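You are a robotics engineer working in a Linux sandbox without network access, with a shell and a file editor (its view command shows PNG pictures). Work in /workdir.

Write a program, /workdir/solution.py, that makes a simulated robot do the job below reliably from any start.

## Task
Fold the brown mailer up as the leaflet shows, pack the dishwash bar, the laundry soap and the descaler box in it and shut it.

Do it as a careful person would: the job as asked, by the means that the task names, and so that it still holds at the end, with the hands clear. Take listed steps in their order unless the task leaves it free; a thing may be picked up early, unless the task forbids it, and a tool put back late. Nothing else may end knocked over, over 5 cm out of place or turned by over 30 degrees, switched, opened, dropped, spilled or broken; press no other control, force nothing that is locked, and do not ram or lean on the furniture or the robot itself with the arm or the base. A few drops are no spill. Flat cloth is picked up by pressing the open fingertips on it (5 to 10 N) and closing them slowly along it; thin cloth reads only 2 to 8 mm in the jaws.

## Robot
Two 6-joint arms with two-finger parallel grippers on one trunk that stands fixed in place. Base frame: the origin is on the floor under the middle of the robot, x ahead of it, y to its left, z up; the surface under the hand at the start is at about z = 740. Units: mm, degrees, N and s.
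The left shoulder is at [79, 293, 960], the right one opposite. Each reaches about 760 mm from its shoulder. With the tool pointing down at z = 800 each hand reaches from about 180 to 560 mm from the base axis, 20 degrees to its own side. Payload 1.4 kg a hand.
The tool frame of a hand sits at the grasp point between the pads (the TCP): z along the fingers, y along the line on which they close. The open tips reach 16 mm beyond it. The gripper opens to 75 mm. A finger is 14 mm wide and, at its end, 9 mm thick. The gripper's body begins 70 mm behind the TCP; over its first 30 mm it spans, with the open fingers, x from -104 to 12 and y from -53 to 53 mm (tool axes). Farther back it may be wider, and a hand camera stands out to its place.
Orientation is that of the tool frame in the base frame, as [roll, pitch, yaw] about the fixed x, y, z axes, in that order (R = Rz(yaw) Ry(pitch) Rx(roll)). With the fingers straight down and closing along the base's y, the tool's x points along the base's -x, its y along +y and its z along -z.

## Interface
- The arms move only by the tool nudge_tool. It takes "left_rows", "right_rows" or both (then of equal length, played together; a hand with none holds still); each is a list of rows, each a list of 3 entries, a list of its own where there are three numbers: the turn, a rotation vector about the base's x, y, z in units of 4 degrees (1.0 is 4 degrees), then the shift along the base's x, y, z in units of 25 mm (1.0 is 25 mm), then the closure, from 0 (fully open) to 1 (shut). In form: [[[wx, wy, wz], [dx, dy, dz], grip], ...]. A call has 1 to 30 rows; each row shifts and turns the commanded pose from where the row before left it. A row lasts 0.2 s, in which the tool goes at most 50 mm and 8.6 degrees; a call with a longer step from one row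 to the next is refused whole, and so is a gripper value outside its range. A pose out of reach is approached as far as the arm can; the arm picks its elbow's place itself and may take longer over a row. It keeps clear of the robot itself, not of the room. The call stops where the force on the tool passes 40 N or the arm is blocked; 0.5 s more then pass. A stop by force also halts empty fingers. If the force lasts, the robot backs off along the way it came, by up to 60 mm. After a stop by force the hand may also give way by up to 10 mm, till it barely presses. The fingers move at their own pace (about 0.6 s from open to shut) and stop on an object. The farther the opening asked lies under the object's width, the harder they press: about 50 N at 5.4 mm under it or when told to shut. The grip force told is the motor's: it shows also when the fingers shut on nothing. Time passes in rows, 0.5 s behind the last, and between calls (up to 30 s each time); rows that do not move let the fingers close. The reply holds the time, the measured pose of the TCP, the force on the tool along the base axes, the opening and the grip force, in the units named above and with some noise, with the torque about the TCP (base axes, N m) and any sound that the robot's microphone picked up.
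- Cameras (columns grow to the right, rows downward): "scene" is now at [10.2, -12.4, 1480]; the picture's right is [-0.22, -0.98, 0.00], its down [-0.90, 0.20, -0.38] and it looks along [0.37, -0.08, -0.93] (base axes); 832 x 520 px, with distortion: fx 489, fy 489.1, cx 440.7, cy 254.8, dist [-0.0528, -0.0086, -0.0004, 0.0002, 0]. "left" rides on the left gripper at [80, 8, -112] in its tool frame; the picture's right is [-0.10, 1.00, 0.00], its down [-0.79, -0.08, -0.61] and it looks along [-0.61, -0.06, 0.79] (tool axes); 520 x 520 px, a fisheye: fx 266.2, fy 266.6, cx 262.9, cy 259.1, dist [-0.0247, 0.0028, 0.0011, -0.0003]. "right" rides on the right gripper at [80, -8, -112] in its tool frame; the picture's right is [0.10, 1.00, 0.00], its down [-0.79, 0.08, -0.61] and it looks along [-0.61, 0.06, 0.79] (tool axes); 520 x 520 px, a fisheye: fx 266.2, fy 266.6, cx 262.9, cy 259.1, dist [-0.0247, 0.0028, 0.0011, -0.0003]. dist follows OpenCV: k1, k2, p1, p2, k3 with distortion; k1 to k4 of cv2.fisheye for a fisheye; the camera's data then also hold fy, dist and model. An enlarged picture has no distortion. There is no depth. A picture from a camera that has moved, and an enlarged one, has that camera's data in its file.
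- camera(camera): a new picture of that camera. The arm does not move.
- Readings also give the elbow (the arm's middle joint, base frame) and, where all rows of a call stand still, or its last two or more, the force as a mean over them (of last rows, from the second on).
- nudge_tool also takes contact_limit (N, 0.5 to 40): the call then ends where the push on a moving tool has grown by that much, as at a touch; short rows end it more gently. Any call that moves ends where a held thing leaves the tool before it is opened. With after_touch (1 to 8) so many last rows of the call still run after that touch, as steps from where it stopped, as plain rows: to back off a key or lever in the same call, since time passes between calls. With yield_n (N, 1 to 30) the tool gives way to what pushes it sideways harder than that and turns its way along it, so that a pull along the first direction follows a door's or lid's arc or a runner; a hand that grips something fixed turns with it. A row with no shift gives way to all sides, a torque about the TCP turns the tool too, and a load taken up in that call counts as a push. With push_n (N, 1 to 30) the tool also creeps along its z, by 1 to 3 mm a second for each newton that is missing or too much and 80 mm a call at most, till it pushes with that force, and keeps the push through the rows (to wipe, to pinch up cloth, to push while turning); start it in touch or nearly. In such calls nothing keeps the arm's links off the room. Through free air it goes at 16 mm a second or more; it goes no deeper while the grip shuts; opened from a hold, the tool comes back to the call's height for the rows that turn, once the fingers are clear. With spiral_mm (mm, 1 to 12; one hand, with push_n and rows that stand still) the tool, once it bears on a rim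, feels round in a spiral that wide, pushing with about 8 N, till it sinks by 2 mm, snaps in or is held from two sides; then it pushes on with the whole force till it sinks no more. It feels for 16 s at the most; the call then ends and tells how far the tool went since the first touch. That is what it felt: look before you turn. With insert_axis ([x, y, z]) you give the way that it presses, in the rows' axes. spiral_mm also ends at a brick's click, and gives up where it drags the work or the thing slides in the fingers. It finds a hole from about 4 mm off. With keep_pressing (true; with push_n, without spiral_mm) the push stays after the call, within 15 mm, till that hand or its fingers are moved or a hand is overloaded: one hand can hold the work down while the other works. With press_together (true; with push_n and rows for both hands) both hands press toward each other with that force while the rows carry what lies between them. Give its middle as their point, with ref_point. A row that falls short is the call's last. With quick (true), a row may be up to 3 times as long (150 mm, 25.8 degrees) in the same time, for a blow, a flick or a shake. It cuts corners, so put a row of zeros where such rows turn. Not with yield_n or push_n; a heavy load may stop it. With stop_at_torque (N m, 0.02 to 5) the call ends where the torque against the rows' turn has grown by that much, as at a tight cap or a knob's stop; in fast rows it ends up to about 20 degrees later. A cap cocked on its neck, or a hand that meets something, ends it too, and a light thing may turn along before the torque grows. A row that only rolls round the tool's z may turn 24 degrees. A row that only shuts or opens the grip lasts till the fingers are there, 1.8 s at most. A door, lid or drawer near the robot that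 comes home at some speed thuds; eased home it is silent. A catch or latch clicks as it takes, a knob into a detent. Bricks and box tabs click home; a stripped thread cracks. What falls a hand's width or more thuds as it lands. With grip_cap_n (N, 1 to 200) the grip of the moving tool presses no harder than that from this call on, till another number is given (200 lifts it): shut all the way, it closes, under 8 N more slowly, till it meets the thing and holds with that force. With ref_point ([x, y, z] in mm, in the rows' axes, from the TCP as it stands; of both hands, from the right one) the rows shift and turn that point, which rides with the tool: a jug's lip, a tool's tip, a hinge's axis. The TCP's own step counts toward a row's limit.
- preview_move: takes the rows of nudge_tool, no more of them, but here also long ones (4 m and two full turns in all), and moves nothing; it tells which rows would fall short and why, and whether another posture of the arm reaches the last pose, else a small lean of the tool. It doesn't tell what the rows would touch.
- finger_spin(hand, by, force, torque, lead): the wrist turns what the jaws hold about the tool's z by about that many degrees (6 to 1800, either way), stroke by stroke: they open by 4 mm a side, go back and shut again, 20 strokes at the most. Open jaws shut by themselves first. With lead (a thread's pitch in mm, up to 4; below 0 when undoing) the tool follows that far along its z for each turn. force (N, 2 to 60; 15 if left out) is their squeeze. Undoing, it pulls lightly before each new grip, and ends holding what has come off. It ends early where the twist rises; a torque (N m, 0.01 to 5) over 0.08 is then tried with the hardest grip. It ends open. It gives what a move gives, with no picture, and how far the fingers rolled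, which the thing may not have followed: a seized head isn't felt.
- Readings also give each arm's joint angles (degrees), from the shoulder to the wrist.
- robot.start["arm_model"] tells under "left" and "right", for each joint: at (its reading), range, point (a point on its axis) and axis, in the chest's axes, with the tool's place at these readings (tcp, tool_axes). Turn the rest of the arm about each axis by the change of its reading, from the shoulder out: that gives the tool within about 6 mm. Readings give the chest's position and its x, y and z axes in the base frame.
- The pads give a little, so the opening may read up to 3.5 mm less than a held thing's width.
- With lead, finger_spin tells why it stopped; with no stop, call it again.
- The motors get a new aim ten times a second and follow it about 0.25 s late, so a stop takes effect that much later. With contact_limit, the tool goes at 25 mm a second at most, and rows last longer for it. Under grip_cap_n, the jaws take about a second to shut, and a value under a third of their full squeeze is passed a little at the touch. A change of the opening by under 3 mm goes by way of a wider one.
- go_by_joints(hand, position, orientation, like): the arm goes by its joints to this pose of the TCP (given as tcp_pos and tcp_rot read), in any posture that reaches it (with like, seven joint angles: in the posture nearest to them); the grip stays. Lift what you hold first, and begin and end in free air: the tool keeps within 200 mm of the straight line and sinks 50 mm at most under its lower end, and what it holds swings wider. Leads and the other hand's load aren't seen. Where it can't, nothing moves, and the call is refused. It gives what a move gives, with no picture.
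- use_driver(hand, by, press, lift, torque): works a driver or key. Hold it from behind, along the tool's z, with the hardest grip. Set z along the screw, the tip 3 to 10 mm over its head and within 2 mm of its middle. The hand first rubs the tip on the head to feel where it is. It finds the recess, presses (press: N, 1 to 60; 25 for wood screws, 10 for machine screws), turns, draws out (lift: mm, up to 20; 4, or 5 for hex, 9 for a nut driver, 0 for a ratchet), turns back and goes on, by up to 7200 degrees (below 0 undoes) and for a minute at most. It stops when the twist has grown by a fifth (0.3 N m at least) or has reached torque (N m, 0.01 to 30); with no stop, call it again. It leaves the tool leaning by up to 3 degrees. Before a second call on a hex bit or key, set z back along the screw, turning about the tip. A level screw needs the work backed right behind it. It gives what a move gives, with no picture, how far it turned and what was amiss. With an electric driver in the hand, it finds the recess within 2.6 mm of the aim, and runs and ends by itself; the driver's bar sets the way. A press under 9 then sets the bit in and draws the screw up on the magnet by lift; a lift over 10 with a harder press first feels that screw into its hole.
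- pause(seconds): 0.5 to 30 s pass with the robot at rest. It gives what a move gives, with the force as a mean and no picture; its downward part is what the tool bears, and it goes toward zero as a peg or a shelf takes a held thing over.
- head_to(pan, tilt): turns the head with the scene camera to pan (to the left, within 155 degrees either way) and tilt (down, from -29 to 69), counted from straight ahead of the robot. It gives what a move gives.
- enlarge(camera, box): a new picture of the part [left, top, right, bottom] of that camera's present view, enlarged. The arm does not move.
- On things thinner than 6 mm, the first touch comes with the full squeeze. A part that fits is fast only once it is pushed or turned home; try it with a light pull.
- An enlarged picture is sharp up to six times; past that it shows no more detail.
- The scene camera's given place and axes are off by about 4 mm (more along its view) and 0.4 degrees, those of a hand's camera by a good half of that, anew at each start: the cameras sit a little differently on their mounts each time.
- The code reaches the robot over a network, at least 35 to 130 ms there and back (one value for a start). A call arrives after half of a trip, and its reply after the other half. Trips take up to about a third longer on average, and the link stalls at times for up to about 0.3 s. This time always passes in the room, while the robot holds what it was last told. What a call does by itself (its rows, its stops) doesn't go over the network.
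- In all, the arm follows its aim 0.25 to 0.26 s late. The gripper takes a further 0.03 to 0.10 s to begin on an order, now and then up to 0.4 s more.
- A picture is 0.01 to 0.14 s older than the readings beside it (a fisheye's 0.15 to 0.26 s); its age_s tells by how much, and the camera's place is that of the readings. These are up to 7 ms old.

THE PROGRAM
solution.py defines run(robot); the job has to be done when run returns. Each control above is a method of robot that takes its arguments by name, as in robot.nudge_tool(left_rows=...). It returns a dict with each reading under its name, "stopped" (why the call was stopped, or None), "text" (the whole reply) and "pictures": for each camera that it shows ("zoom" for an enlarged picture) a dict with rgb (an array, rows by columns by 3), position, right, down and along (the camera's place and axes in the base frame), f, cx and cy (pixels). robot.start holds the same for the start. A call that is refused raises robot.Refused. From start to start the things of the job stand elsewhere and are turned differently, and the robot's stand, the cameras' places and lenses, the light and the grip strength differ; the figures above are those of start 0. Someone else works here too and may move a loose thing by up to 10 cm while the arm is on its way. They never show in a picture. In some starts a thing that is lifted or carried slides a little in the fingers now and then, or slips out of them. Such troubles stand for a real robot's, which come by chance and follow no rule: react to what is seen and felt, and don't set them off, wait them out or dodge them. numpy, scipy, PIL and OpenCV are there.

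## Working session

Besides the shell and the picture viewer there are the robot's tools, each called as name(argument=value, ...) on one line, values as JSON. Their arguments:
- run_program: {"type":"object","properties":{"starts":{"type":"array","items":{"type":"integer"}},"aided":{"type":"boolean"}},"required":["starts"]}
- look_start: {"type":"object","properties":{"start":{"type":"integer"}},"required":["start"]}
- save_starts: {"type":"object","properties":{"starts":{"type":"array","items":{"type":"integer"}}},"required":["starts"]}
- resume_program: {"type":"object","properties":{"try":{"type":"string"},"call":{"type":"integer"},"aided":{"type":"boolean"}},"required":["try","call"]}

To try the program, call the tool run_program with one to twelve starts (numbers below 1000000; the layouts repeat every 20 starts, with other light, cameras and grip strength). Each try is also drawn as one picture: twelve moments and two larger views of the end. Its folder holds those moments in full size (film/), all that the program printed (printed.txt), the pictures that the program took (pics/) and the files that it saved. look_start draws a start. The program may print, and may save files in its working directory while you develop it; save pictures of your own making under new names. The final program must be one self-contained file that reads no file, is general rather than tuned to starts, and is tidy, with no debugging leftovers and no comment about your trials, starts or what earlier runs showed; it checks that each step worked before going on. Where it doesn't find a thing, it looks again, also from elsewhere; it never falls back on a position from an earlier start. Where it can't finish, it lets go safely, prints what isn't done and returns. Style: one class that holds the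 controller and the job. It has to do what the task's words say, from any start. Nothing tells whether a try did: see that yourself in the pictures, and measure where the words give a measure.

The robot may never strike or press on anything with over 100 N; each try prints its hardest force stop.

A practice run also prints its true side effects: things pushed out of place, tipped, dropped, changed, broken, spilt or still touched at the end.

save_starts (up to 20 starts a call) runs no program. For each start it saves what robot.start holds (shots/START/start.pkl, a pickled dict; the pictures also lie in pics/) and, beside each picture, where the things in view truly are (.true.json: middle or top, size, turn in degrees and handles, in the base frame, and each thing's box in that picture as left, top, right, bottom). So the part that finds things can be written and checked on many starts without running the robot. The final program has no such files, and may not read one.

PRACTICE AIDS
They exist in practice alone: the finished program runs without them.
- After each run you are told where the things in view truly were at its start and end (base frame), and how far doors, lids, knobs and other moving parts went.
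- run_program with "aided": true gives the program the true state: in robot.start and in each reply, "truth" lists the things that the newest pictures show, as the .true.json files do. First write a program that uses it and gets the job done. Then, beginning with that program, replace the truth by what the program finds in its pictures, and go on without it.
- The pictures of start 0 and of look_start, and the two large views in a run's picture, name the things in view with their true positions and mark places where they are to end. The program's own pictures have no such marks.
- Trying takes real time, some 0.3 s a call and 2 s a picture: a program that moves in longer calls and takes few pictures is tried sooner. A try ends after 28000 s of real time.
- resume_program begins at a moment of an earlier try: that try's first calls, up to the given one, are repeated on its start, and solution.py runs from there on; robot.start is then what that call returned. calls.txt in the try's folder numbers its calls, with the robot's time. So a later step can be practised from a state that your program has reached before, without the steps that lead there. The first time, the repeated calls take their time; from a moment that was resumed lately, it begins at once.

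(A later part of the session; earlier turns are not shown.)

```bash
cd /workdir && sed -n 1,270p src/c_job.py
```

```text
    # Getting ready

    def park(self, *hands):
        """Takes hands up and out to their own sides, clear of the scene camera's view."""
        poses = {}
        for hand in hands:
            if self.aim[hand][1][2] < 900:
                self.rise(hand, 150)
            rest = (np.diag([-1.0, 1, -1]), np.array([270.0, -SIDE[hand] * 480, 1000]))
            first, last = (self.inverse(hand, pose)[0] for pose in (self.aim[hand], rest))
            poses[hand] = []
            for share in (0.2, 0.45, 0.7, 1):
                axes, place = self.forward(hand, first + share * (last - first))[0]
                place[2] = max(place[2], min(self.aim[hand][1][2] + 150 * share, 960))
                poses[hand].append((Rotation.from_matrix(axes).as_matrix(), place, self.grip[hand]))
        self.send(poses)

    def get_clear(self):
        """Lets go of any card and backs both hands out of the work."""
        for hand in HANDS:
            tips, axes = self.where(hand)
            width = self.reading[f"{hand}_gripper_width"]
            grip = max(0.0, 0.7 - width / 75) if 0.8 < width < 20 else self.grip[hand]
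            if np.linalg.norm(tips) < 400:
                self.move({hand: [(tips, axes), (tips, axes, grip)]})
                self.move({hand: [(tips - 60 * axes[:, 2], axes)]}, step=25)

    def find_mailer(self):
        for pan, tilt in ((-8, 60), (-25, 56), (12, 56)):
            self.reading = self.robot.head_to(pan=pan, tilt=tilt)
            self.state[self.SLOT["mailer"]] = [330, -140, -90]
            if self.survey(span=240, twist=60):
                return
        raise RuntimeError("the flat mailer is not found")

    def calibrate(self, hand):
        """Looks at the flat blank from several postures, which gives the arm's joint offsets."""
        s = SIDE[hand]
        measured = False
        for tips, spin, lean in (((50 * s, 110, 120), 0, 10), ((120 * s, 150, 80), 45 * s, 15), ((90 * s, 90, 90), -35 * s, 0)):
            square = turn(UP, -90 - self.state[20])
            tips = square @ tips
            while np.linalg.norm(self.from_shoulder(hand, tips)[:2]) > 590:
                tips -= 0.02 * self.from_shoulder(hand, tips) * [1, 1, 0]
            self.go(hand, (tips, self.leaning(hand, [tips], square @ attitude(spin, lean)), 0.0))
            view = self.view_of(hand)
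            if not measured and self.find_fingertips(hand, view):
                measured = True
                view = self.view_of(hand)
            if self.absorb(hand, view, 0.3) is None:
                self.look(hand, slack=40)
        self.park(hand)

    def get_ready(self):
        self.park(*HANDS)
        self.find_mailer()
        self.seek_products()
        self.calibrate("right")
        self.calibrate("left")

    def stand_aside(self, hand, y=100, far=190, height=150):
        place = np.array([far * SIDE[hand], y, 150])
        self.travel(hand, place, self.leaning(hand, [place], attitude()), height=height)

    # Holding and sliding

    def hold_down(self, hand, place, axes, force=16.0, height=110, against=(0, 0)):
        """Pins the card to the table with the shut fingertips, leaning against a push that is to come."""
        spot = np.array([*place, 3.0])
        axes = self.leaning(hand, [spot, spot + height * UP], axes)
        self.travel(hand, spot + 14 * UP, axes, 1.0, height)
        spot[2] = self.touch_down(hand, spot, axes)
        if spot[2] > 14:
            raise RuntimeError("something is in the way of the hand that is to hold the mailer")
        self.go(hand, Way(spot, axes, force=0.9 * force * (0.27 * np.array([*against, 0]) - UP)), step=12)
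        self.press(hand, force)

    def slide_blank(self):
        """Slides the flat blank under both hands' fingertips to where both reach its lid."""
        target = self.clear_of_tray(*CREASING_PLACE)
        for _ in range(5):
            x, y, yaw = target - self.state[self.SLOT["mailer"]]
            if np.hypot(x, y) < 18 and abs(yaw) < 7:
                return
            x, y, yaw = np.array([x, y, yaw]) / max(1, np.hypot(x, y) / 90, abs(yaw) / 40)
            self.frame = {}
            shift = self.mailer_pose()[0].T @ [x, y, 0]
            square = turn(UP, -90 - self.state[20])
            spots = {hand: np.array([SIDE[hand] * 135, 98, 3.0]) for hand in HANDS}
            ways = {hand: [turn(UP, yaw * f) @ spots[hand] + shift * f for f in np.linspace(0, 1, 5)] for hand in HANDS}
            axes = {hand: self.leaning(hand, ways[hand] + [ways[hand][k] + 70 * UP for k in (0, -1)], square @ attitude()) for hand in HANDS}
            for hand in HANDS:
                self.travel(hand, spots[hand] + 70 * UP, axes[hand], 1.0, 70)
            self.look("right")
            self.go_both({hand: [(spots[hand] + 12 * UP, axes[hand])] for hand in HANDS})
            extra = {hand: (self.touch_down(hand, spots[hand], axes[hand]) - 3) * UP for hand in HANDS}
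            drag = {hand: ways[hand][-1] - spots[hand] for hand in HANDS}
            force = {hand: 3 * drag[hand] / max(15, np.linalg.norm(drag[hand])) - 11 * UP for hand in HANDS}
            for part in (slice(0, 4), slice(4, 5), slice(4, 5)):
                self.move({hand: [Way(p + extra[hand], axes[hand], force=force[hand]) for p in ways[hand][part]]
                           for hand in HANDS}, step=12); self.note('slide', *HANDS)
                for hand in HANDS:
                    extra[hand] += np.clip(ways[hand][part][-1] - self.where(hand)[0], -12, 12) * [0.7, 0.7, 0]
            ends = {hand: self.where(hand)[0] for hand in HANDS}
            self.move({hand: [(ends[hand] + z * UP, axes[hand]) for z in (0, 10, 70)] for hand in HANDS}, step=25)
            across = ends["right"] - ends["left"]
            yaw = np.degrees(np.arctan2(across[1], across[0]))
            middle = (ends["right"] + ends["left"]) / 2 - turn(UP, yaw) @ [0, 98, 0]
            self.state[self.SLOT["mailer"]] += [*(self.mailer_pose()[0] @ middle)[:2], yaw]
            self.look("right", slack=15)

    def clear_of_tray(self, x, yaw, room=0.0):
        """The place at this x and yaw, as near the middle as may be, that leaves the blank room on its left."""
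        rim = (np.vstack([polygon for polygon, _, _ in RIMS.values()]) - [room, 0, 0]) @ turn(UP, yaw).T
        for y in range(-80, -300, -5):
            if all(np.hypot(*(rim + [x, y, 0] - place)[:, :2].T).min() > 82 for place, _ in self.products.values()):
                break
        return x, y, yaw

    # Folding

    def lift_edge(self, hand, name, at, length, axes, force):
        """Lifts a flap's free edge to some 30 degrees with the outer pad of the open gripper.

        A lying flap is bent up by friction alone, a little at a time: what stays of each bend
        lets the pad get a deeper hold. The force is what the crease takes at the edge.
        """
        root, out, up = hinge(name, at, self.angles)
        edge = root + length * out
        level = self.leaning(hand, [edge - 30 * out + 70 * UP, edge - 65 * out + 30 * UP], axes, np.cross(UP, out))
        bends, misses, caught = 0, 0, False
        while misses < 7:
            if not caught:
                tool = turn(np.cross(UP, out), (1.5, 0, 3)[misses % 3]) @ level
                squeeze = -out * (1.6 * force + 7 + 0.5 * misses)
                self.travel(hand, pad_way(edge + 7 * out + 50 * UP, tool, -out, 75).tips, tool, 0.0, 80)
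                self.look(hand, loose={name: 5})
                edge = root + length * out - 1.5 * UP
                beside = pad_way(edge + 7 * out, tool, -out, 75).tips
                self.go(hand, (beside + 8 * UP, tool))
                edge[2] += self.touch_down(hand, beside, tool) - beside[2]
            path = [pad_way(edge + 7 * out + UP, tool, -out, 75)] if caught else []
            self.go(hand, *path, *(pad_way(edge, tool, -out, 75, squeeze - press * UP) for press in (4, 4, 3)), step=10); self.note('lift sq',hand)
            angles = np.array([0.2, 0.6, 1]) * (21 if bends == 0 else 27)
            points = [edge + length * (swing(out, up, angle)[0] - out) for angle in angles]
            path = [pad_way(point, tool, -out, 75, squeeze) for point in points]
            self.go(hand, *path, step=25); self.note('lift',hand)
            caught = self.lag(hand) @ out > 0.4 * (self.aimed(hand) - path[-1].tips) @ -out
            bends, misses = bends + caught, misses + (not caught)
            if bends > 2:
                return tool
            away = [*(edge + 7 * out)[:2], points[-1][2]] if caught else points[-1] + 30 * UP
            self.go(hand, pad_way(away, tool, -out, 75), step=20)
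        raise RuntimeError(f"the {name} could not be lifted")

    def press_over(self, hand, name, at, length, tool, force, first, last, hold):
        """Pushes a raised flap on with the outer pad, which at first reaches hold mm below its edge."""
        root, out, up = hinge(name, at, self.angles)
        end = root - length * out
        leant = self.leaning(hand, [end, end + 70 * UP], turn(np.cross(UP, out), 20) @ tool)

        def way(angle):
            direction, onward = swing(out, up, angle)
            point = root + direction * length - np.interp(angle, [first, 75], [hold, 11]) * (UP if angle < 90 else direction)
            point[2] += np.interp(angle, [100, 178], [0, 3])
            share = np.interp(angle, [45, 80], [0, 1])
            axes = turn_by(turn_vector(leant @ tool.T) * np.interp(angle, [45, 120], [0, 1])) @ tool
            opening = np.interp(angle, [35, 75, 135, 165], [75, 42, 34, 22])
            return pad_way(point, axes, -out, opening, force * (share * onward - (1 - share) * 2 * out))

        self.go(hand, *map(way, np.linspace(first, last, 2 + (last - first) // 13)), step=12); self.note(name, *HANDS)

    def let_flap_go(self, hand, name, at):
        root, out, _ = hinge(name, at, self.angles)
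        tips, axes = self.where(hand)
        clear = root + 30 * out + 85 * UP
        self.go(hand, (tips + 5 * out + 20 * UP, axes), (clear, self.leaning(hand, [clear], axes)), step=25)
        self.rise(hand, 85)

    def crease_wing(self, hand):
        """Presses a wing over flat, from where it springs back to about square."""
        s, name = SIDE[hand], f"{hand} wing"
        self.slide_blank()
        self.stand_aside(hand)
        self.hold_down(OTHER[hand], (-52 * s, 180), attitude(0, 10, 90 - 90 * s), against=(s, 0))
        self.press_over(hand, name, 205, 53, self.lift_edge(hand, name, 205, 53, attitude(), 3), 3, 58, 170, 8)
        self.press(hand, 6)
        self.let_flap_go(hand, name, 205)
        self.angles[name] = 90.0

    def take_wing(self):
        """Grasps the right wing next to the lid; gives the tips' place and the tool's axes."""
        lid_axes, lid_origin = panel_frames(self.angles)["lid"]
        grasp = lid_origin + lid_axes @ [98, 158, 9]
        axes = self.leaning("right", [grasp, grasp + 70 * UP], attitude(0, 15 - grasp[2] / 6, 270), np.array([0, 1, 0]))
        self.travel("right", grasp + 70 * UP, axes, 0.2, grasp[2] + 70)
        self.look("right")
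        lid_axes, lid_origin = panel_frames(self.angles)["lid"]
        grasp = lid_origin + lid_axes @ [98, 158, 9]
        self.go("right", (grasp, axes))
        self.go("right", (grasp, axes, 1.0))
        if self.reading["right_gripper_width"] < 0.8:
            raise RuntimeError("the wing is not in the jaws")
        return self.where("right")[0], axes

    def leave_wing(self, slack):
        self.go("right", (*self.where("right"), 0.6))
        self.rise("right", 170)
        self.look("right", slack=slack, loose={"back": 8, "lid": 10, "left back ear": 8, "right back ear": 8})

    def raise_back_wall(self):
        """Draws the lid forward by its right wing, so that the back wall folds up under it."""
        self.stand_aside("right")
        self.hold_down("left", (25, 15), attitude(-180, 30, 0), force=20, height=90, against=(0, 1))
        tips, axes = self.take_wing()
        root, out, up = hinge("back", 98, {})
        lever = tips - root - 63 * out

        def way(angle, y=0.0, z=0.0):
            rotation = turn([1, 0, 0], np.interp(angle, [0, 30, 110, 150], [0, 12, 15, 34]))
            return Way(root + 63 * swing(out, up, angle)[0] + rotation @ lever, rotation @ axes, None, np.array([0, y, z]))

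        def crease():
            tips, held = self.where("right")
            return tips - held @ axes.T @ lever - root

        angle, share, tries = 0, 1.0, 0
        while angle < 108:
            aim = min(angle + 17, 122)
            pull = [np.interp(aim, [0, 30, 60, 100, 125], part) for part in ([0, -4, -8, -10, -6], [6, 6, 4, 0, -8])]
            self.go("right", way(aim, *share * np.array(pull)), step=15)
            before, angle = angle, np.degrees(np.arctan2(crease()[2], crease()[1]))
            share = min(share + 0.15, 1.6) if angle < before + 8 else max(share - 0.1, 1.0)
            tries += 1
            if tries > 14:
                raise RuntimeError("the back wall does not fold")
        self.go("right", way(angle, -3, -13), step=15); self.note('z','right')
        self.go("left", ([-10, -10, 60], attitude(-180, 30, 0)), ([-100, -20, 150], attitude(-150, 30, 0))); self.note('z','right')
        self.go("right", way(124, -4, -12), way(133, -3, -11), step=15); self.note('z','right')
        self.press("right", 21, 6, np.array([0, -0.3, -1]))
        _, y, z = crease()
        angle = 180 - np.degrees(np.arcsin(np.clip(z / 63, 0.3, 1)))
        root[1] += y - 63 * heading(angle)[0]
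        self.go("right", *map(way, np.linspace(angle, 86, 6), (-2, -2, -2, -1, 0, 0), (-6, -3, -1, 0, 0, 0)), step=15); self.note('rest %d'%angle,'right')
        self.angles.update({"back": 78.0, "lid": -78.0, "left back ear": -12.0, "right back ear": -12.0})
        self.leave_wing(8)

    def drag_to_work_place(self):
        """Drags the blank by its wing to where the hands have room at its front and sides."""
        target = self.clear_of_tray(*WORK_PLACE, 5)
        for _ in range(3):
            x, y, yaw = target - self.state[self.SLOT["mailer"]]
            if abs(x) < 10 and abs(y) < 15 and abs(yaw) < 6:
                return
            tips, axes = self.take_wing()
            shift = self.mailer_pose()[0].T @ [x, y, 0]
            ends = [(turn(UP, yaw * f) @ tips + shift * f - 3 * UP, turn(UP, yaw * f) @ axes) for f in (0.33, 0.67, 1)]
            self.go("right", *ends, step=25)
            self.go("right", (2 * ends[-1][0] - self.where("right")[0] + 3 * UP, ends[-1][1]))
            self.state[self.SLOT["mailer"]], self.frame = target, {}; self.note('carry','right')
            self.leave_wing(12)

    def start_front_wall(self):
        """Pins the front wall and lifts the floor off the table, which leaves the wall at a slant."""
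        self.drag_to_work_place()
        self.stand_aside("left", -70, 250)
        tips, axes = self.take_wing()
        pin = np.array([-60, -90])
        self.travel("left", [*pin, 80], self.leaning("left", [[*pin, 3], [*pin, 80]], attitude(-90, 10, 0)), 1.0, 80)
        self.look("left")
```

```bash
cd /workdir && sed -n 271,530p src/c_job.py
```

```text
        self.hold_down("left", pin, attitude(-90, 10, 0), force=18, height=80)
        front, back = hinge("front", 98, {})[0], hinge("back", 98, {})[0]
        wall = hinge("lid", 98, self.angles)[0] - back

        def way(angle, pull=3):
            floor, link, tool = (turn([1, 0, 0], share * angle) for share in (1, 0.85, 0.45))
            return Way(front + floor @ (back - front) + link @ wall + tool @ (tips - back - wall), tool @ axes,
                       None, pull * link @ wall / 63)

        self.go("right", *map(way, np.linspace(11, 66, 6)), step=20); self.note('floor', *HANDS)
        self.reading = self.robot.pause(seconds=5)
        self.go("right", way(52, 1), way(40, 1), step=20); self.note('floor', *HANDS)
        place, held = self.where("left")
        self.go("left", (place + [0, -5, 60], held), (place + [-90, -5, 80], held), step=25)
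        self.go("right", way(20, 0), way(0, 0), step=20)
        self.angles["front"] = 35.0
        self.leave_wing(8); self.note('floor', 'right')

    def raise_front_wall(self):
        """Presses the slanting front wall over, nearly in line with the pin."""
        self.hold_down("right", (32, 18), attitude(42, 20, 178), force=17, height=140, against=(0, -1))
        root, out, up = hinge("front", -65, self.angles)
        tool = attitude(-90, 30, 0)

        def beside():
            return pad_way(root + 62.3 * swing(out, up, self.angles["front"])[0] + 10 * out - 18 * UP, tool, -out, 75).tips

        self.travel("left", beside() + 60 * UP, tool, 0.0, 75)
        self.look("left", loose={"front": 8})
        self.go("left", (beside(), tool))
        self.press_over("left", "front", -65, 62.3, tool, 4.5, int(self.angles["front"]), 138, 18)
        self.press("left", 12, 1.6, np.array([0, 0.3, -1]))
        low = self.where("left")[0][2] - 2.5
        for _ in range(8):
            self.go("left", (self.aimed("left") + [0, 0.6, -2], self.where("left", self.aim["left"])[1])); self.note('fp', 'left')
            if self.where("left")[0][2] < low or self.reading["left_contact_force"][2] > 22:
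                break
        self.reading = self.robot.pause(seconds=5)
        self.let_flap_go("left", "front", -65)
        self.angles.update({"front": 87.0, "left front ear": -18.0, "right front ear": -18.0})

    def fold_ear(self, hand, end):
        """Pushes an ear of a standing wall far round, from where it springs back to about square."""
        name, s = f"{hand} {end} ear", SIDE[hand]
        sense = 1 if end == "back" else -1
        spins = [-18 * s, -32 * s, -62 * s] if end == "back" else [-55 * s, 0, 20 * s]
        self.stand_aside(hand, 0, 230)
        self.hold_down(OTHER[hand], (-55 * s, -32), attitude(0, 20, 90 - 80 * s), force=18, height=140)
        lean = np.eye(3)

        def way(angle, gap, force=0, height=None):
            wall = self.angles[end] + (force > 0) * np.interp(angle, [-10, 20, 100, 150], [0, 1, 1, 0]) * max(0, 86 - self.angles[end])
            root, out, up = hinge(name, 95 * sense, {end: wall})
            direction, onward = swing(out, up, angle)
            axes = lean @ attitude(np.interp(angle, [0, 90, 152], spins), 7 + 7 * sense, 90 + 35 * s)
            tips = root + np.interp(angle, [50, 90], [46, 42]) * direction - (gap + max(0, -20 * axes[:, 2] @ onward)) * onward
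            return Way(np.array([*tips[:2], height or tips[2]]), axes, 1.0, force * onward)

        first, gap = min(self.angles.get(name, 0), 40) - 5, 24 if end == "back" else 38
        lean = self.lean_for(hand, [way(first, gap + 5, 0, 100), way(first, gap + 5), way(90, 9), way(165, 9)])
        self.travel(hand, *way(first, gap, 0, 100)[:3], 100)
        self.look(hand, loose={end: 8, name: 8})
        self.go(hand, way(first, gap), way(first, 15, 1.5), step=25)
        self.follow(hand, [way(angle, 9, 1.5) for angle in np.linspace(first, 155, 13)[1:]], 2); self.note(name, hand)
        self.reading = self.robot.pause(seconds=8)
        self.go(hand, way(135, 9), way(105, 9), step=25)
        self.rise(hand, 100)
        self.angles[name] = 90.0; self.note(name,hand)

    def grasp(self, hand, tips, axes, what):
        """Lowers the open fingers over card and shuts them; gives the place of their tips."""
        self.go(hand, (tips, axes))
        self.go(hand, (tips, axes, 1.0)); self.note('grasp', hand)
        if self.reading[f"{hand}_gripper_width"] < 0.8:
            raise RuntimeError(f"the {what} is not in the jaws")
        return self.where(hand)[0]

    def wedge_way(self, hand, angle, force=1.0, radius=None):
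        """The shut fingers under a side flap that stands at this angle."""
        root, out, up = hinge(f"{hand} outer", -15, {})
        direction, onward = swing(out, up, angle)
        tips = root + (radius or np.interp(angle, [5, 45], [122, 112])) * direction - 4 * onward
        return Way(tips, attitude(-33 * SIDE[hand], np.interp(angle, [20, 60], [35, 25]), 90 + 90 * SIDE[hand]), 1.0, force * onward)

    def leave_flap(self, hand):
        self.go(hand, *(self.wedge_way(hand, angle, 0) for angle in (60, 40, 25)), self.wedge_way(hand, 20, 0, 160), step=25)
        self.rise(hand, 130)
        self.angles.update({f"{hand} outer": 40.0, f"{hand} top": 5.0, f"{hand} inner": 2.0})

    def stand_first_side(self):
        """Tips the mailer by its front wall, to get a finger under the right flap, and bends that up."""
        self.drag_to_work_place()
        self.travel("right", *self.wedge_way("right", 25, 0, 170)[:3])
        front, back = hinge("front", -60, {})[0], hinge("back", -60, {})[0]
        tips, axes = self.hold_front_wall(-60)
        slant = self.angles["front"]
        tilt, upright = turn([1, 0, 0], -15), turn([1, 0, 0], slant - 93)
        self.go("left", (back + tilt @ (tips - back), tilt @ axes), step=20); self.note('tilt', 'left')
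        self.go("right", self.wedge_way("right", 4, 0, 152), self.wedge_way("right", 5), step=25); self.note('under', 'right')
        self.go_both({"left": [(tips, axes), Way(tips, axes, None, -5 * UP)],
                      "right": [self.wedge_way("right", angle) for angle in (11, 22)]}, step=20); self.note('set', *HANDS)
        self.go("right", *(self.wedge_way("right", angle) for angle in (35, 50, 65, 80, 88)), step=25); self.note('up', *HANDS)
        self.go("left", Way(front + upright @ (tips - front), upright @ axes, None, -8 * UP), step=15); self.note('upright', *HANDS)
        self.reading = self.robot.pause(seconds=4)
        self.go("left", (tips + 0.6 * (front + upright @ (tips - front) - tips), turn([1, 0, 0], slant - 87) @ axes))
        self.leave_flap("right")
        self.let_go("left"); self.note('rel', 'right')
        self.angles["front"] = 85.0

    def take_box(self):
        """Grasps the finished right wall; gives the tips' place and the tool's axes."""
        place, axes = np.array([105, -20, 32.0]), attitude(0, 10)
        self.travel("right", place + 60 * UP, axes, 0.5, 90)
        self.look("right")
        return self.grasp("right", place, axes, "right wall"), axes

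    def carry_box(self, tips, axes, target, tilt=0.0):
        """Drags the box by its right wall to a place, its left side raised by tilt; gives the hold's new place."""
        x, y, yaw = np.array(target) - self.state[self.SLOT["mailer"]]
        shift, foot, raised = self.mailer_pose()[0].T @ [x, y, 0], np.array([110, 0, 0]), turn([0, 1, 0], tilt)
        ways = [(turn(UP, yaw * f) @ (foot + raised @ (tips - foot)) + shift * f, turn(UP, yaw * f) @ raised @ axes)
                for f in (0, 0.33, 0.67, 1)]
        self.go("right", *ways, step=25)
        missed = (self.where("right")[0] - ways[-1][0]) * [1, 1, 0]
        self.state[self.SLOT["mailer"]] = np.array(target) + self.mailer_pose()[0] @ missed
        self.frame = {}
        return foot + raised.T @ (self.where("right")[0] - foot)

    def stand_second_side(self):
        """Takes the box to the packing place with the left flap in the air, and bends that up."""
        self.stand_aside("left", 0, 300)
        tips, axes = self.take_box()
        tips = self.carry_box(tips, axes, PACKING_PLACE, 9); self.note('carried', 'right')
        self.travel("left", *self.wedge_way("left", 14, 0, 160)[:3])
        self.go("left", self.wedge_way("left", 18), step=25); self.note('under', 'left')
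        self.go_both({"right": [(tips, axes), Way(tips, axes, None, -8 * UP)],
                      "left": [self.wedge_way("left", angle) for angle in (24, 30)]}, step=20); self.note('set', *HANDS)
        self.go("left", *(self.wedge_way("left", angle) for angle in (45, 60, 75, 88)), step=25); self.note('up', *HANDS)
        self.reading = self.robot.pause(seconds=3)
        self.leave_flap("left")
        self.let_go("right")

    def hold_wall(self, hand, end):
        """Grasps an ear of a wall and holds it just over the floor, which keeps that wall upright."""
        name, sense = f"{hand} {end} ear", 1 if end == "back" else -1

        def place(angle):
            root, out, up = hinge(name, 102 * sense, {**self.angles, end: angle})
            return root + 40 * swing(out, up, self.angles[name])[0]

        axes = attitude(0, 10)
        ways = [(place(75), axes), (place(75) + 60 * UP, axes), (place(92) - 6 * UP, turn([sense, 0, 0], 20) @ axes)]
        axes = self.lean_for(hand, ways, np.array([0, 1, 0])) @ axes
        self.travel(hand, place(75) + 60 * UP, axes, 0.4, 100)
        self.look(hand, loose={end: 8, name: 8})
        slant = self.angles[end]
        tips = self.grasp(hand, place(slant), axes, name) - place(slant)

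        def way(angle, force):
            return Way(tips + place(min(angle, 92)), turn([sense, 0, 0], angle - slant) @ axes, None, -force * UP)

        self.go(hand, way((slant + 92) / 2, 4), way(96, 10), way(96, 15), step=15); self.note('held', hand)
        lowest = self.where(hand)[0][2]
        for force in (9, 6, 4, 2, 0):
            self.go(hand, way(90, force)); self.note('eased', hand)
            if self.where(hand)[0][2] > lowest + 2.5:
                break
        self.angles[end] = 89.0

    def let_go(self, hand, grip=0.5, height=100):
        self.go(hand, self.where(hand))
        self.go(hand, (*self.where(hand), grip))
        self.rise(hand, height)

    def over_side(self, hand, point, lean, opening, force=None):
        """The Way for the inner finger's pad at a point, given outward and up from the foot of a side wall."""
        root, out, up = hinge(f"{hand} outer", -22, {})
        axes = turn(np.cross(UP, out), lean) @ attitude(0, np.interp(point[0], [20, 100], [12, 0]))
        return pad_way(root + point @ np.array([out, up]), axes, out, opening, force and force @ np.array([out, up]))

    def roll_side(self, hand):
        """Pushes the side flap up and on over the ears with the back of the inner finger."""
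        way = partial(self.over_side, hand)
        self.travel(hand, *way((130, 130), 15, 75)[:3], 130)
        self.look(hand, slack=8, loose={f"{hand} outer": 8})
        self.go(hand, way((126, 50), 15, 75))
        path = [way(116 * heading(angle)[:2] + (7, 0), 15, 75, (-2, 0)) for angle in range(30, 91, 15)]
        for angle in range(105, 166, 15):
            direction, onward = heading(angle)[:2], heading(angle + 90)[:2]
            point = (-4, 63) + 48 * direction - 5 * onward
            path.append(way(point, 15, float(np.clip(16 - point[0], 12, 75)), tuple(3 * onward)))
        self.go(hand, *path, step=20); self.note('b165', hand)

    def pinch_side(self, hand):
        """Draws the inner wall down between the jaws, and pinches its foot over the slots."""
        way = partial(self.over_side, hand)
        self.go(hand, way((-42, 68), 20, 58, (0, -3)), step=12); self.note('w', hand)
        for inward, height, lean, force in ((38, 66, 20, 3), (28, 62, 20, 5), (24, 55, 15, 6), (21, 46, 8, 6), (22, 30, 0, 3), (26, 14, 0, 0)):
            self.go(hand, way((-inward, height), lean, inward + 2, (-5, -force)), step=10); self.note('w%d' % height, hand)
        self.go(hand, way((-8, 14), 0, 10, (-2, 0))._replace(grip=1.0)); self.note('pinch', hand)
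        if not 6 < self.reading[f"{hand}_gripper_width"] < 18:
            raise RuntimeError(f"the {hand} wall does not close")

    def lock_side(self, hand):
        """Wrings the top of the pinched wall inward: that drags the inner wall down until its tabs click."""
        inward, clicks = np.array([0, -SIDE[hand], 0]), self.clicks
        tips, axes = self.where(hand)[0] * [1, 1, 0] + 53 * UP, attitude()
        corner = tips + [4.5 * SIDE[hand], 0, 13]

        def way(lean, grip, force=None):
            return Way(corner + turn(inward, lean) @ (tips - corner), turn(inward, lean) @ axes, grip, force)

        loose = 0.95 - self.reading[f"{hand}_gripper_width"] / 75
        self.go(hand, (*self.where(hand), loose), way(0, loose - 0.02), step=25); self.note('up', hand)
        for first in (0, -10, -10, 0):
            self.go(hand, way(first, None))
            self.go(hand, way(first, 1.0)); self.note('shut', hand)
            self.go(hand, *(way(lean, 1.0, -8 * UP) for lean in range(first + 6, 27, 6)), step=9); self.note('wrung', hand)
            self.go(hand, self.where(hand), (*self.where(hand), 0.72), way(8, 0.75))
            if self.clicks > clicks:
                return True
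        return False

    def finish_side(self, hand):
        """Locks a pinched wall, and pinches it anew if its tabs do not click."""
        for _ in range(3):
            if self.lock_side(hand):
                self.rise(hand, 100)
                self.settle({f"{hand} {name}": angle for name, angle in (
                    ("outer", 90.0), ("top", 83.0), ("inner", 97.0), ("front ear", 90.0), ("back ear", 90.0))})
                return
            self.go(hand, self.over_side(hand, (-42, 68), 20, 58), step=15)
            self.pinch_side(hand)
        raise RuntimeError(f"the tabs of the {hand} wall do not click")

    def settle(self, angles):
        """Notes creases that can no longer move."""
        self.angles.update(angles)
        self.settled.update(angles)

    def finish_first_side(self):
        self.hold_wall("left", "back")
        self.roll_side("right")
        self.pinch_side("right")
        self.finish_side("right")
        self.let_go("left")
        self.settle({"back": 87.0})

    def finish_second_side(self):
        self.go("right", Way(*self.take_box(), None, -8 * UP))
        self.roll_side("left")
        self.pinch_side("left")
        self.let_go("right")
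        self.stand_aside("right", 0, 230)
        self.finish_side("left")
```

```bash
cd /workdir && cat src/d_pack.py src/e_main.py
```

```text
    # Packing

    def local(self, place):
        """A point of the base frame in the mailer's frame."""
        axes, origin = self.mailer_pose()
        return axes.T @ (place - origin)

    def seek_products(self):
        """Finds all products with the scene camera, if need be from several sides and with the left hand's."""
        self.park(*HANDS)
        missing = list(PRODUCTS)

        def seek(camera):
            view = self.view_of(camera)
            for name in missing[:]:
                found = find_product(view, name, (450, 50), 420)
                if found:
                    self.products[name] = found
                    missing.remove(name)

        seek("scene")
        for pan, tilt in ((25, 56), (5, 66), (-35, 56)):
            if missing:
                self.reading = self.robot.head_to(pan=pan, tilt=tilt)
                seek("scene")
                self.reading = self.robot.head_to(pan=-8, tilt=60)
        for x in (0, -150, -300):
            if missing:
                place = np.array([x, -20, 160.0])
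                self.travel("left", place, self.leaning("left", [place], attitude()), 0.0, 160)
                seek("left")
        if missing:
            raise RuntimeError(f"the {missing[0]} is not found")

    def in_box(self, name):
        return (np.abs(self.local(self.products[name][0])[:2]) < [85, 50]).all()

    def product_hold(self, name):
        """How to take a product: the tips' place, the tool's axes, its lean along the product and across it."""
        place, angle = self.products[name]
        tips = self.local(place) * [1, 1, 0] + 7.5 * UP
        off_robot = turn(self.mailer_pose()[0][1], np.interp(place[0], [230, 260], [12, 0]))
        holds = []
        for spin in angle - self.state[20] + np.array([-90, 90]):
            for lean in (18, 28, 38):
                axes = off_robot @ attitude(spin, lean, spin + 90)
                try:
                    extra = self.lean_for("left", [(tips, axes), (tips + 45 * UP, axes)], heading(spin))
                except RuntimeError:
                    continue
                tilt = np.linalg.norm(turn_vector(extra))
                toward_shelf = place[1] > 230 and (self.mailer_pose()[0] @ axes[:, 0])[1] > 0.5
                holds.append((tilt + lean / 4 + 6 * toward_shelf, extra @ axes, lean, tilt))
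        if not holds:
            raise RuntimeError(f"the {name} is out of reach")
        return (tips, *min(holds, key=lambda hold: hold[0])[1:])

    def gaps(self, name):
        """The direction across a product, and the room for a finger behind it and ahead of it."""
        place, angle = self.products[name]
        across, steps = heading(angle + 90), np.arange(61.0)
        room = np.full(2, steps[-1])
        for other in set(PRODUCTS) - {name}:
            middle, turned = self.products[other]
            for side, sense in enumerate((-1, 1)):
                lane = (place - middle + np.outer(sense * (steps + PRODUCTS[name][1] / 2), across)
                        + np.outer([-18, 0, 18], heading(angle))[:, None])
                taken = (np.abs(lane @ turn(UP, turned))[..., :2] < np.array(PRODUCTS[other][:2]) / 2).all(2).any(0)
                room[side] = np.min(steps[taken], initial=room[side])
        return self.mailer_pose()[0].T @ across, room

    def shift_needed(self, name):
        """How a product has to be slid before it can be grasped: off its neighbour, or nearer."""
        tips, _, _, tilt = self.product_hold(name)
        across, (behind, ahead) = self.gaps(name)
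        if min(behind, ahead) < 18:
            return across * np.clip((ahead - behind) / 2, -20, 20)
        if tilt > 11:
            sense = np.sign(across @ self.from_shoulder("left", tips))
            return -sense * across * np.clip((behind if sense > 0 else ahead) - 20, 0, 50)
        return np.zeros(3)

    def slide_product(self, name, shift):
        """Slides a product under the shut fingertips, pressing so lightly that its tray stays."""
        tips, axes, _, _ = self.product_hold(name)
        top = tips + 13 * UP
        self.go("left", (top + 30 * UP, axes, 1.0), (top + 12 * UP, axes), step=25)
        top[2] = self.touch_down("left", top, axes, 9)
        force = 2 * shift / np.linalg.norm(shift) - 5 * UP
        self.go("left", Way(top, axes, force=-5 * UP), Way(top + shift, axes, force=force), step=10); self.note('slid', 'left')
        self.go("left", self.where("left"), (top + shift + 35 * UP, axes), step=25)
        self.products[name] = (self.products[name][0] + self.mailer_pose()[0] @ shift, self.products[name][1])

    def take_product(self, name):
        """Picks a product up across its width."""
        self.frame, misses = {}, 0
        for _ in range(8):
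            tips, axes, lean, tilt = self.product_hold(name)
            over = tips + (45 + tilt) * UP
            self.travel("left", over, self.leaning("left", [over], axes), 0.0,
                        130 if np.linalg.norm(self.where("left")[0] - tips) > 130 else 45)
            before, view = self.products[name][0], self.view_of("left")
            found = {other: find_product(view, other, place, 150) for other, (place, _) in self.products.items()}
            self.products.update({other: seen for other, seen in found.items() if seen}); self.note('seen %s %d %s' % (found[name], tilt, self.gaps(name)[1]), 'left')
            if found[name] is None:
                self.seek_products()
                continue
            if np.linalg.norm(found[name][0] - before) > 20:
                continue
            shift = self.shift_needed(name)
            if np.linalg.norm(shift) > 4:
                self.slide_product(name, shift)
                continue
            if self.close_on(name):
                return
            misses += 1
            if misses > 2:
                break
        raise RuntimeError(f"the {name} could not be taken")

    def close_on(self, name):
        """Lowers the fingers on both sides of a product and lifts it; False if it does not come along."""
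        tips, axes, lean, _ = self.product_hold(name)
        across, room = self.gaps(name)
        play = np.clip((room - 10) / 2, 3, 11)
        tips, grip = tips + across * (play[1] - play[0]) / 2, 1 - (PRODUCTS[name][1] + play.sum()) / 75
        self.follow("left", [Way(tips + 22 * UP, axes, grip)], near=3)
        tips[:2] = self.aimed("left")[:2]
        tips[2] += 33 * abs(axes[2, 1])
        self.go("left", (tips + 4 * UP, axes), step=12)
        height = self.touch_down("left", tips - 4 * UP, axes, 8)
        if height < tips[2] + 7:
            tips[2] = height + 2.5 - 10 * abs(axes[2, 1])
            self.go("left", (tips, axes))
            self.go("left", (tips, axes, 1.0), grip_cap_n=30); self.note('took', 'left')
            self.go("left", (tips + 40 * UP, axes), step=20)
            if self.holds(name):
                self.carried = (name, lean)
                return True
            self.go("left", (tips + 20 * UP, axes), (tips + 20 * UP, axes, grip), grip_cap_n=200)
        self.go("left", (tips + 45 * UP, axes))
        return False

    def holds(self, name):
        return abs(self.reading["left_gripper_width"] - PRODUCTS[name][1]) < 6

    def free_slot(self, name):
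        """The place across the box, as far right as may be, that leaves a finger room beside the other products."""
        slots = np.arange(SLOTS[0], SLOTS[1] - 1, -1.0)
        room = np.full(len(slots), FINGER_ROOM)
        for other in filter(self.in_box, set(PRODUCTS) - {name}):
            place, angle = self.products[other]
            span = np.abs(heading(angle - self.state[20])[:2]) @ PRODUCTS[other][:2]
            room = np.minimum(room, np.abs(slots - self.local(place)[0]) - (span + PRODUCTS[name][1]) / 2)
        return slots[room.argmax()]

    def lay_in(self):
        """Lays the carried product in the box, the hand leaning away from the nearer side wall."""
        name, lean = self.carried
        x = self.free_slot(name)
        axes = turn([0, 1, 0], -x / 6) @ attitude(0, lean)
        spot = np.array([x, -3, 6 + abs(x) / 16])
        self.travel("left", spot + 95 * UP, axes, None, 110)
        self.look("left", slack=40); self.note('over', 'left')
        if not self.holds(name):
            raise RuntimeError(f"the {name} has slipped out of the jaws")
        self.follow("left", [Way(spot + 62 * UP, axes)], near=2.5)
        spot[:2] = self.aimed("left")[:2]
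        self.go("left", (spot + 14 * UP, axes), step=18)
        spot[2] = self.touch_down("left", spot + 4 * UP, axes, 18) + 1.5
        self.go("left", (spot, axes), (spot + [max(0, -58 - x), 0, 0], axes), step=12); self.note('down', 'left')
        self.release()

    def release(self):
        self.go("left", (*self.where("left"), 1 - (PRODUCTS[self.carried[0]][1] + 5) / 75), grip_cap_n=200)
        self.carried = None
        self.rise("left", 110)

    def put_back(self):
        """Sets the carried product down where it was taken from."""
        tips, axes, _, _ = self.product_hold(self.carried[0])
        self.travel("left", tips + 20 * UP, axes, None, 130)
        self.touch_down("left", tips + 4 * UP, axes, 18)
        self.release()

    def pack(self):
        """Lays the loose products in the box, those that are easy to get at first, until all are seen in it."""
        for _ in range(6):
            if not (self.carried and self.holds(self.carried[0])):
                self.seek_products(); self.note('lie ' + ' '.join(I([*self.local(p)[:2], (a - self.state[20]) % 180]) for p, a in self.products.values()))
                loose = [name for name in PRODUCTS if not self.in_box(name)]
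                if not loose:
                    return
                self.take_product(min(loose, key=lambda name: (self.product_hold(name)[3] > 11, self.gaps(name)[1].min() < 18)))
            self.lay_in()
        raise RuntimeError("the products do not stay in the box")

    # Shutting

    def hold_front_wall(self, x, lean=20):
        """Grasps the front wall with the left hand; gives the tips' place and the tool's axes."""
        def place(angle):
            return hinge("front", x, {})[0] + 44 * swing(np.array([0, -1, 0]), UP, angle)[0]

        axes = self.leaning("left", [place(80), place(80) + 60 * UP], attitude(-90, lean, 0))
        self.travel("left", place(80) + 55 * UP, axes, 0.4)
        self.look("left", loose={"front": 6})
        axes = turn([1, 0, 0], 90 - self.angles["front"]) @ axes
        return self.grasp("left", place(self.angles["front"]), axes, "front wall"), axes

    def raise_lid(self):
        """Swings the lid up and forward with a finger under its right edge."""
        self.go("left", Way(*self.hold_front_wall(-30), None, -8 * UP))
        axes = attitude(0, 50, 180)

        def way(angle, x=76, force=2.0):
            root, out, up = hinge("lid", x, self.angles)
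            direction, onward = swing(out, up, angle)
            return Way(root + 95 * direction - 9 * onward, axes, 1.0, force * onward)

        first = self.angles["lid"] - 20
        self.travel("right", way(first, 150).tips + 60 * UP, axes, 1.0, 150)
        self.look("right", loose={"lid": 8})
        self.go("right", way(first, 150, 0), way(first, 76, 0), step=25); self.note('under', 'right')
        self.go("right", *map(way, np.linspace(first, 14, 8)[1:]), step=25); self.note('lid', 'right')
        self.reading = self.robot.pause(seconds=5)
        self.go("right", *(way(a, 76, 0) for a in (-10, -30)), way(-30, 150, 0), step=25); self.note('rest', 'right')
        self.let_go("left")
        self.angles["lid"] = -3.0

    def on_tuck(self, lid, tuck, x, depth, outside=0.0):
        """A point that far from the tuck's crease and outside it, and the tuck's axes, at these angles."""
        axes, origin = panel_frames({**self.angles, "lid": lid, "tuck": tuck})["tuck"]
        return origin + axes @ [x, 258.5 + depth, -outside], axes

    def bend_tuck(self):
        """Grasps the upright tuck and tilts it well past square, while the left hand holds the box."""
        def way(lid, tuck, grip=None, depth=32, push=0.0):
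            tips, axes = self.on_tuck(lid, tuck, 64, depth)
            return Way(tips, axes @ turn([1, 0, 0], -90) @ attitude(90, -9, 0), grip, push * swing(heading(90), UP, -lid)[0])

        self.go("left", Way(*self.hold_front_wall(-62, 45), None, np.array([0, -2, -8])))
        self.travel("right", *way(self.angles["lid"], 12, 0.3, 70)[:3], 258)
        self.look("right", loose={"lid": 6, "tuck": 6})
        self.grasp("right", *way(self.angles["lid"], 5)[:2], "tuck")
        for lid, tuck in ((-8, 25), (-14, 50), (-22, 75), (-30, 100), (-40, 120)):
            self.go("right", way(lid, tuck, push=3), step=20); self.note('bend', 'right')
        self.reading = self.robot.pause(seconds=4)
        self.go("right", way(-25, 100), way(-10, 80), way(2, 68), step=20); self.note('bent', 'right')
        self.go("right", way(2, 68, 0.6), way(-5, 64, 0.6, 85), way(0, 30, 0.6, 90)); self.note('left', 'right')
        self.park("right")
        self.let_go("left")
        self.angles.update({"lid": -10.0, "tuck": 66.0})

    def tuck_in(self):
        """Steers the tuck, and with it the lid, behind the front wall with the nearer finger."""
        tool = turn([0, 1, 0], -20) @ attitude(-90, 24, 90)

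        def way(lid, tuck, outside=1.5, force=0.0):
            point, axes = self.on_tuck(lid, tuck, 0, 35, outside)
            return pad_way(point, tool, heading(90), 55, force * axes[:, 2])

        lid, tuck = self.angles["lid"], self.angles["tuck"]
        tool = self.lean_for("left", [way(lid, tuck, 30), way(66, 106)], np.array([1, 0, 0])) @ tool
        self.travel("left", *way(lid, tuck, 30)[:3], 250)
        self.look("left", loose={"lid": 6, "tuck": 6})
        lid, tuck = self.angles["lid"], self.angles["tuck"]
        self.go("left", way(lid, tuck, 12), way(lid, tuck), step=15); self.note('on', 'left')
        shares = np.linspace(0.1, 1, 10)
        ways = [way(lid + share * (48 - lid), tuck + share**0.5 * (86 - tuck), force=1.5) for share in shares]
        self.follow("left", ways, 2, 15, 4, (0, 1, 1))
        stop, axes = np.array([0, 72, 0.0]), turn([0, 1, 0], 28) @ attitude(90, 17, 270)
        self.travel("right", stop + [0, 16, 80], axes, 1.0, 150)
        self.go("right", (stop + [0, 14, 14], axes), (stop + 12 * UP, axes), step=25)
        stop[2] = self.touch_down("right", stop, axes)
        self.go("right", Way(stop, axes, None, np.array([0, -4, -12])), step=12); self.note('stop', 'right')
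        ways = [way(lid, tuck, force=3) for lid, tuck in ((51, 95), (55, 103), (60, 109), (65, 111), (70, 109), (75, 105))]
        self.follow("left", ways, 1, 10, 2.5, (0, 1, 1))

    def shut_lid(self):
        """Puts the tuck in and, before that can spring out, presses the lid home with the farther finger."""
        def way(lid, above=2.0, force=0.0):
            axes, origin = panel_frames({**self.angles, "lid": lid})["lid"]
            tool = turn([0, 1, 0], -20) @ attitude(-90, np.interp(lid, [77, 91], [22, 8]), 90)
            return pad_way(origin + axes @ [0, 210, -above], tool, heading(-90), 75, force * (axes[:, 2] - 0.3 * heading(90)))

        if self.angles["lid"] < 69:
            self.tuck_in()
        else:
            self.travel("left", *way(self.angles["lid"], 20)[:3], 150)
            self.look("left")
        self.go("left", way(77, 2, 6), way(81, 2, 6), step=10); self.note('shut', 'left')
        tips, axes = self.where("right")
        if tips[2] < 50:
            self.go("right", (tips - 130 * axes[:, 2], axes), ([190, 90, 165], axes))
        for lid, force in ((88, 6), (94, 8), (95, 13)):
            self.go("left", way(lid, 2, force), step=10); self.note('shut', 'left')
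        self.press("left", 15, 6, np.array([0, -0.3, -1]))
        self.reading = self.robot.pause(seconds=10); self.note('shut', 'left')
        self.rise("left", 110); self.note('free', 'left')
        self.angles.update({"lid": 94.0, "tuck": 86.0})

    # The job

    def steps(self):
        """The steps in their order: what each does, how, the crease angles it aims at, and the least that will do."""
        steps = [(f"crease the {hand} wing", partial(self.crease_wing, hand), {f"{hand} wing": 92}, 80)
                 for hand in HANDS[::-1]]
        steps += [("fold up the back wall", self.raise_back_wall, {"back": 78, "lid": -78}, 68),
                  ("start the front wall", self.start_front_wall, {"front": 40}, 24),
                  ("fold up the front wall", self.raise_front_wall, {"front": 88}, 80)]
        steps += [(f"fold in the {hand} {end} ear", partial(self.fold_ear, hand, end), {f"{hand} {end} ear": 92}, 84)
                  for hand in HANDS for end in ("front", "back")]
        for hand, stand, finish in (("right", self.stand_first_side, self.finish_first_side),
                                    ("left", self.stand_second_side, self.finish_second_side)):
            steps += [(f"fold up the {hand} wall", stand, {f"{hand} outer": 42}, 28),
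                      (f"roll and lock the {hand} wall", finish, {f"{hand} outer": 90, f"{hand} top": 85, f"{hand} inner": 95}, None)]
        steps += [("pack the products", self.pack, {}, None),
                  ("raise the lid", self.raise_lid, {"lid": -5}, -20),
                  ("fold the tuck", self.bend_tuck, {"tuck": 68}, 55),
                  ("shut the lid", self.shut_lid, {"lid": 94, "tuck": 86}, 87)]
        return steps

    def attempt(self, step, goal, least):
        """Does a step, and again if need be, until the first crease of its goal is seen at the least angle.

        A step without such an angle has to get through its own checks.
        """
        for _ in range(4):
            before, trouble = {name: self.angles.get(name, 0.0) for name in goal}, None
            try:
                step()
            except (RuntimeError, self.robot.Refused) as error:
                trouble = error; self.note('! %s' % error, *HANDS)
                self.get_clear()
            if "tuck" in goal:
                self.inspect_lid()
            else:
                self.inspect(*({name: before[name] + share * (goal[name] - before[name]) for name in goal}
                               for share in (0, 0.33, 0.67, 1) if goal))
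            if trouble is None if least is None else self.angles.get(next(iter(goal)), 0.0) >= least:
                return
        raise RuntimeError(trouble or "the card does not stay folded")

    def do_job(self):
        left_to_do = self.steps()
        try:
            self.get_ready()
            while left_to_do:
                self.attempt(*left_to_do[0][1:])
                del left_to_do[0]
        except (RuntimeError, self.robot.Refused) as trouble:
            print(f"Stopped because {trouble}. Not done: {', '.join(step[0] for step in left_to_do)}.")
            self.get_clear()
        else:
            print("The mailer is folded, packed and shut.")
```

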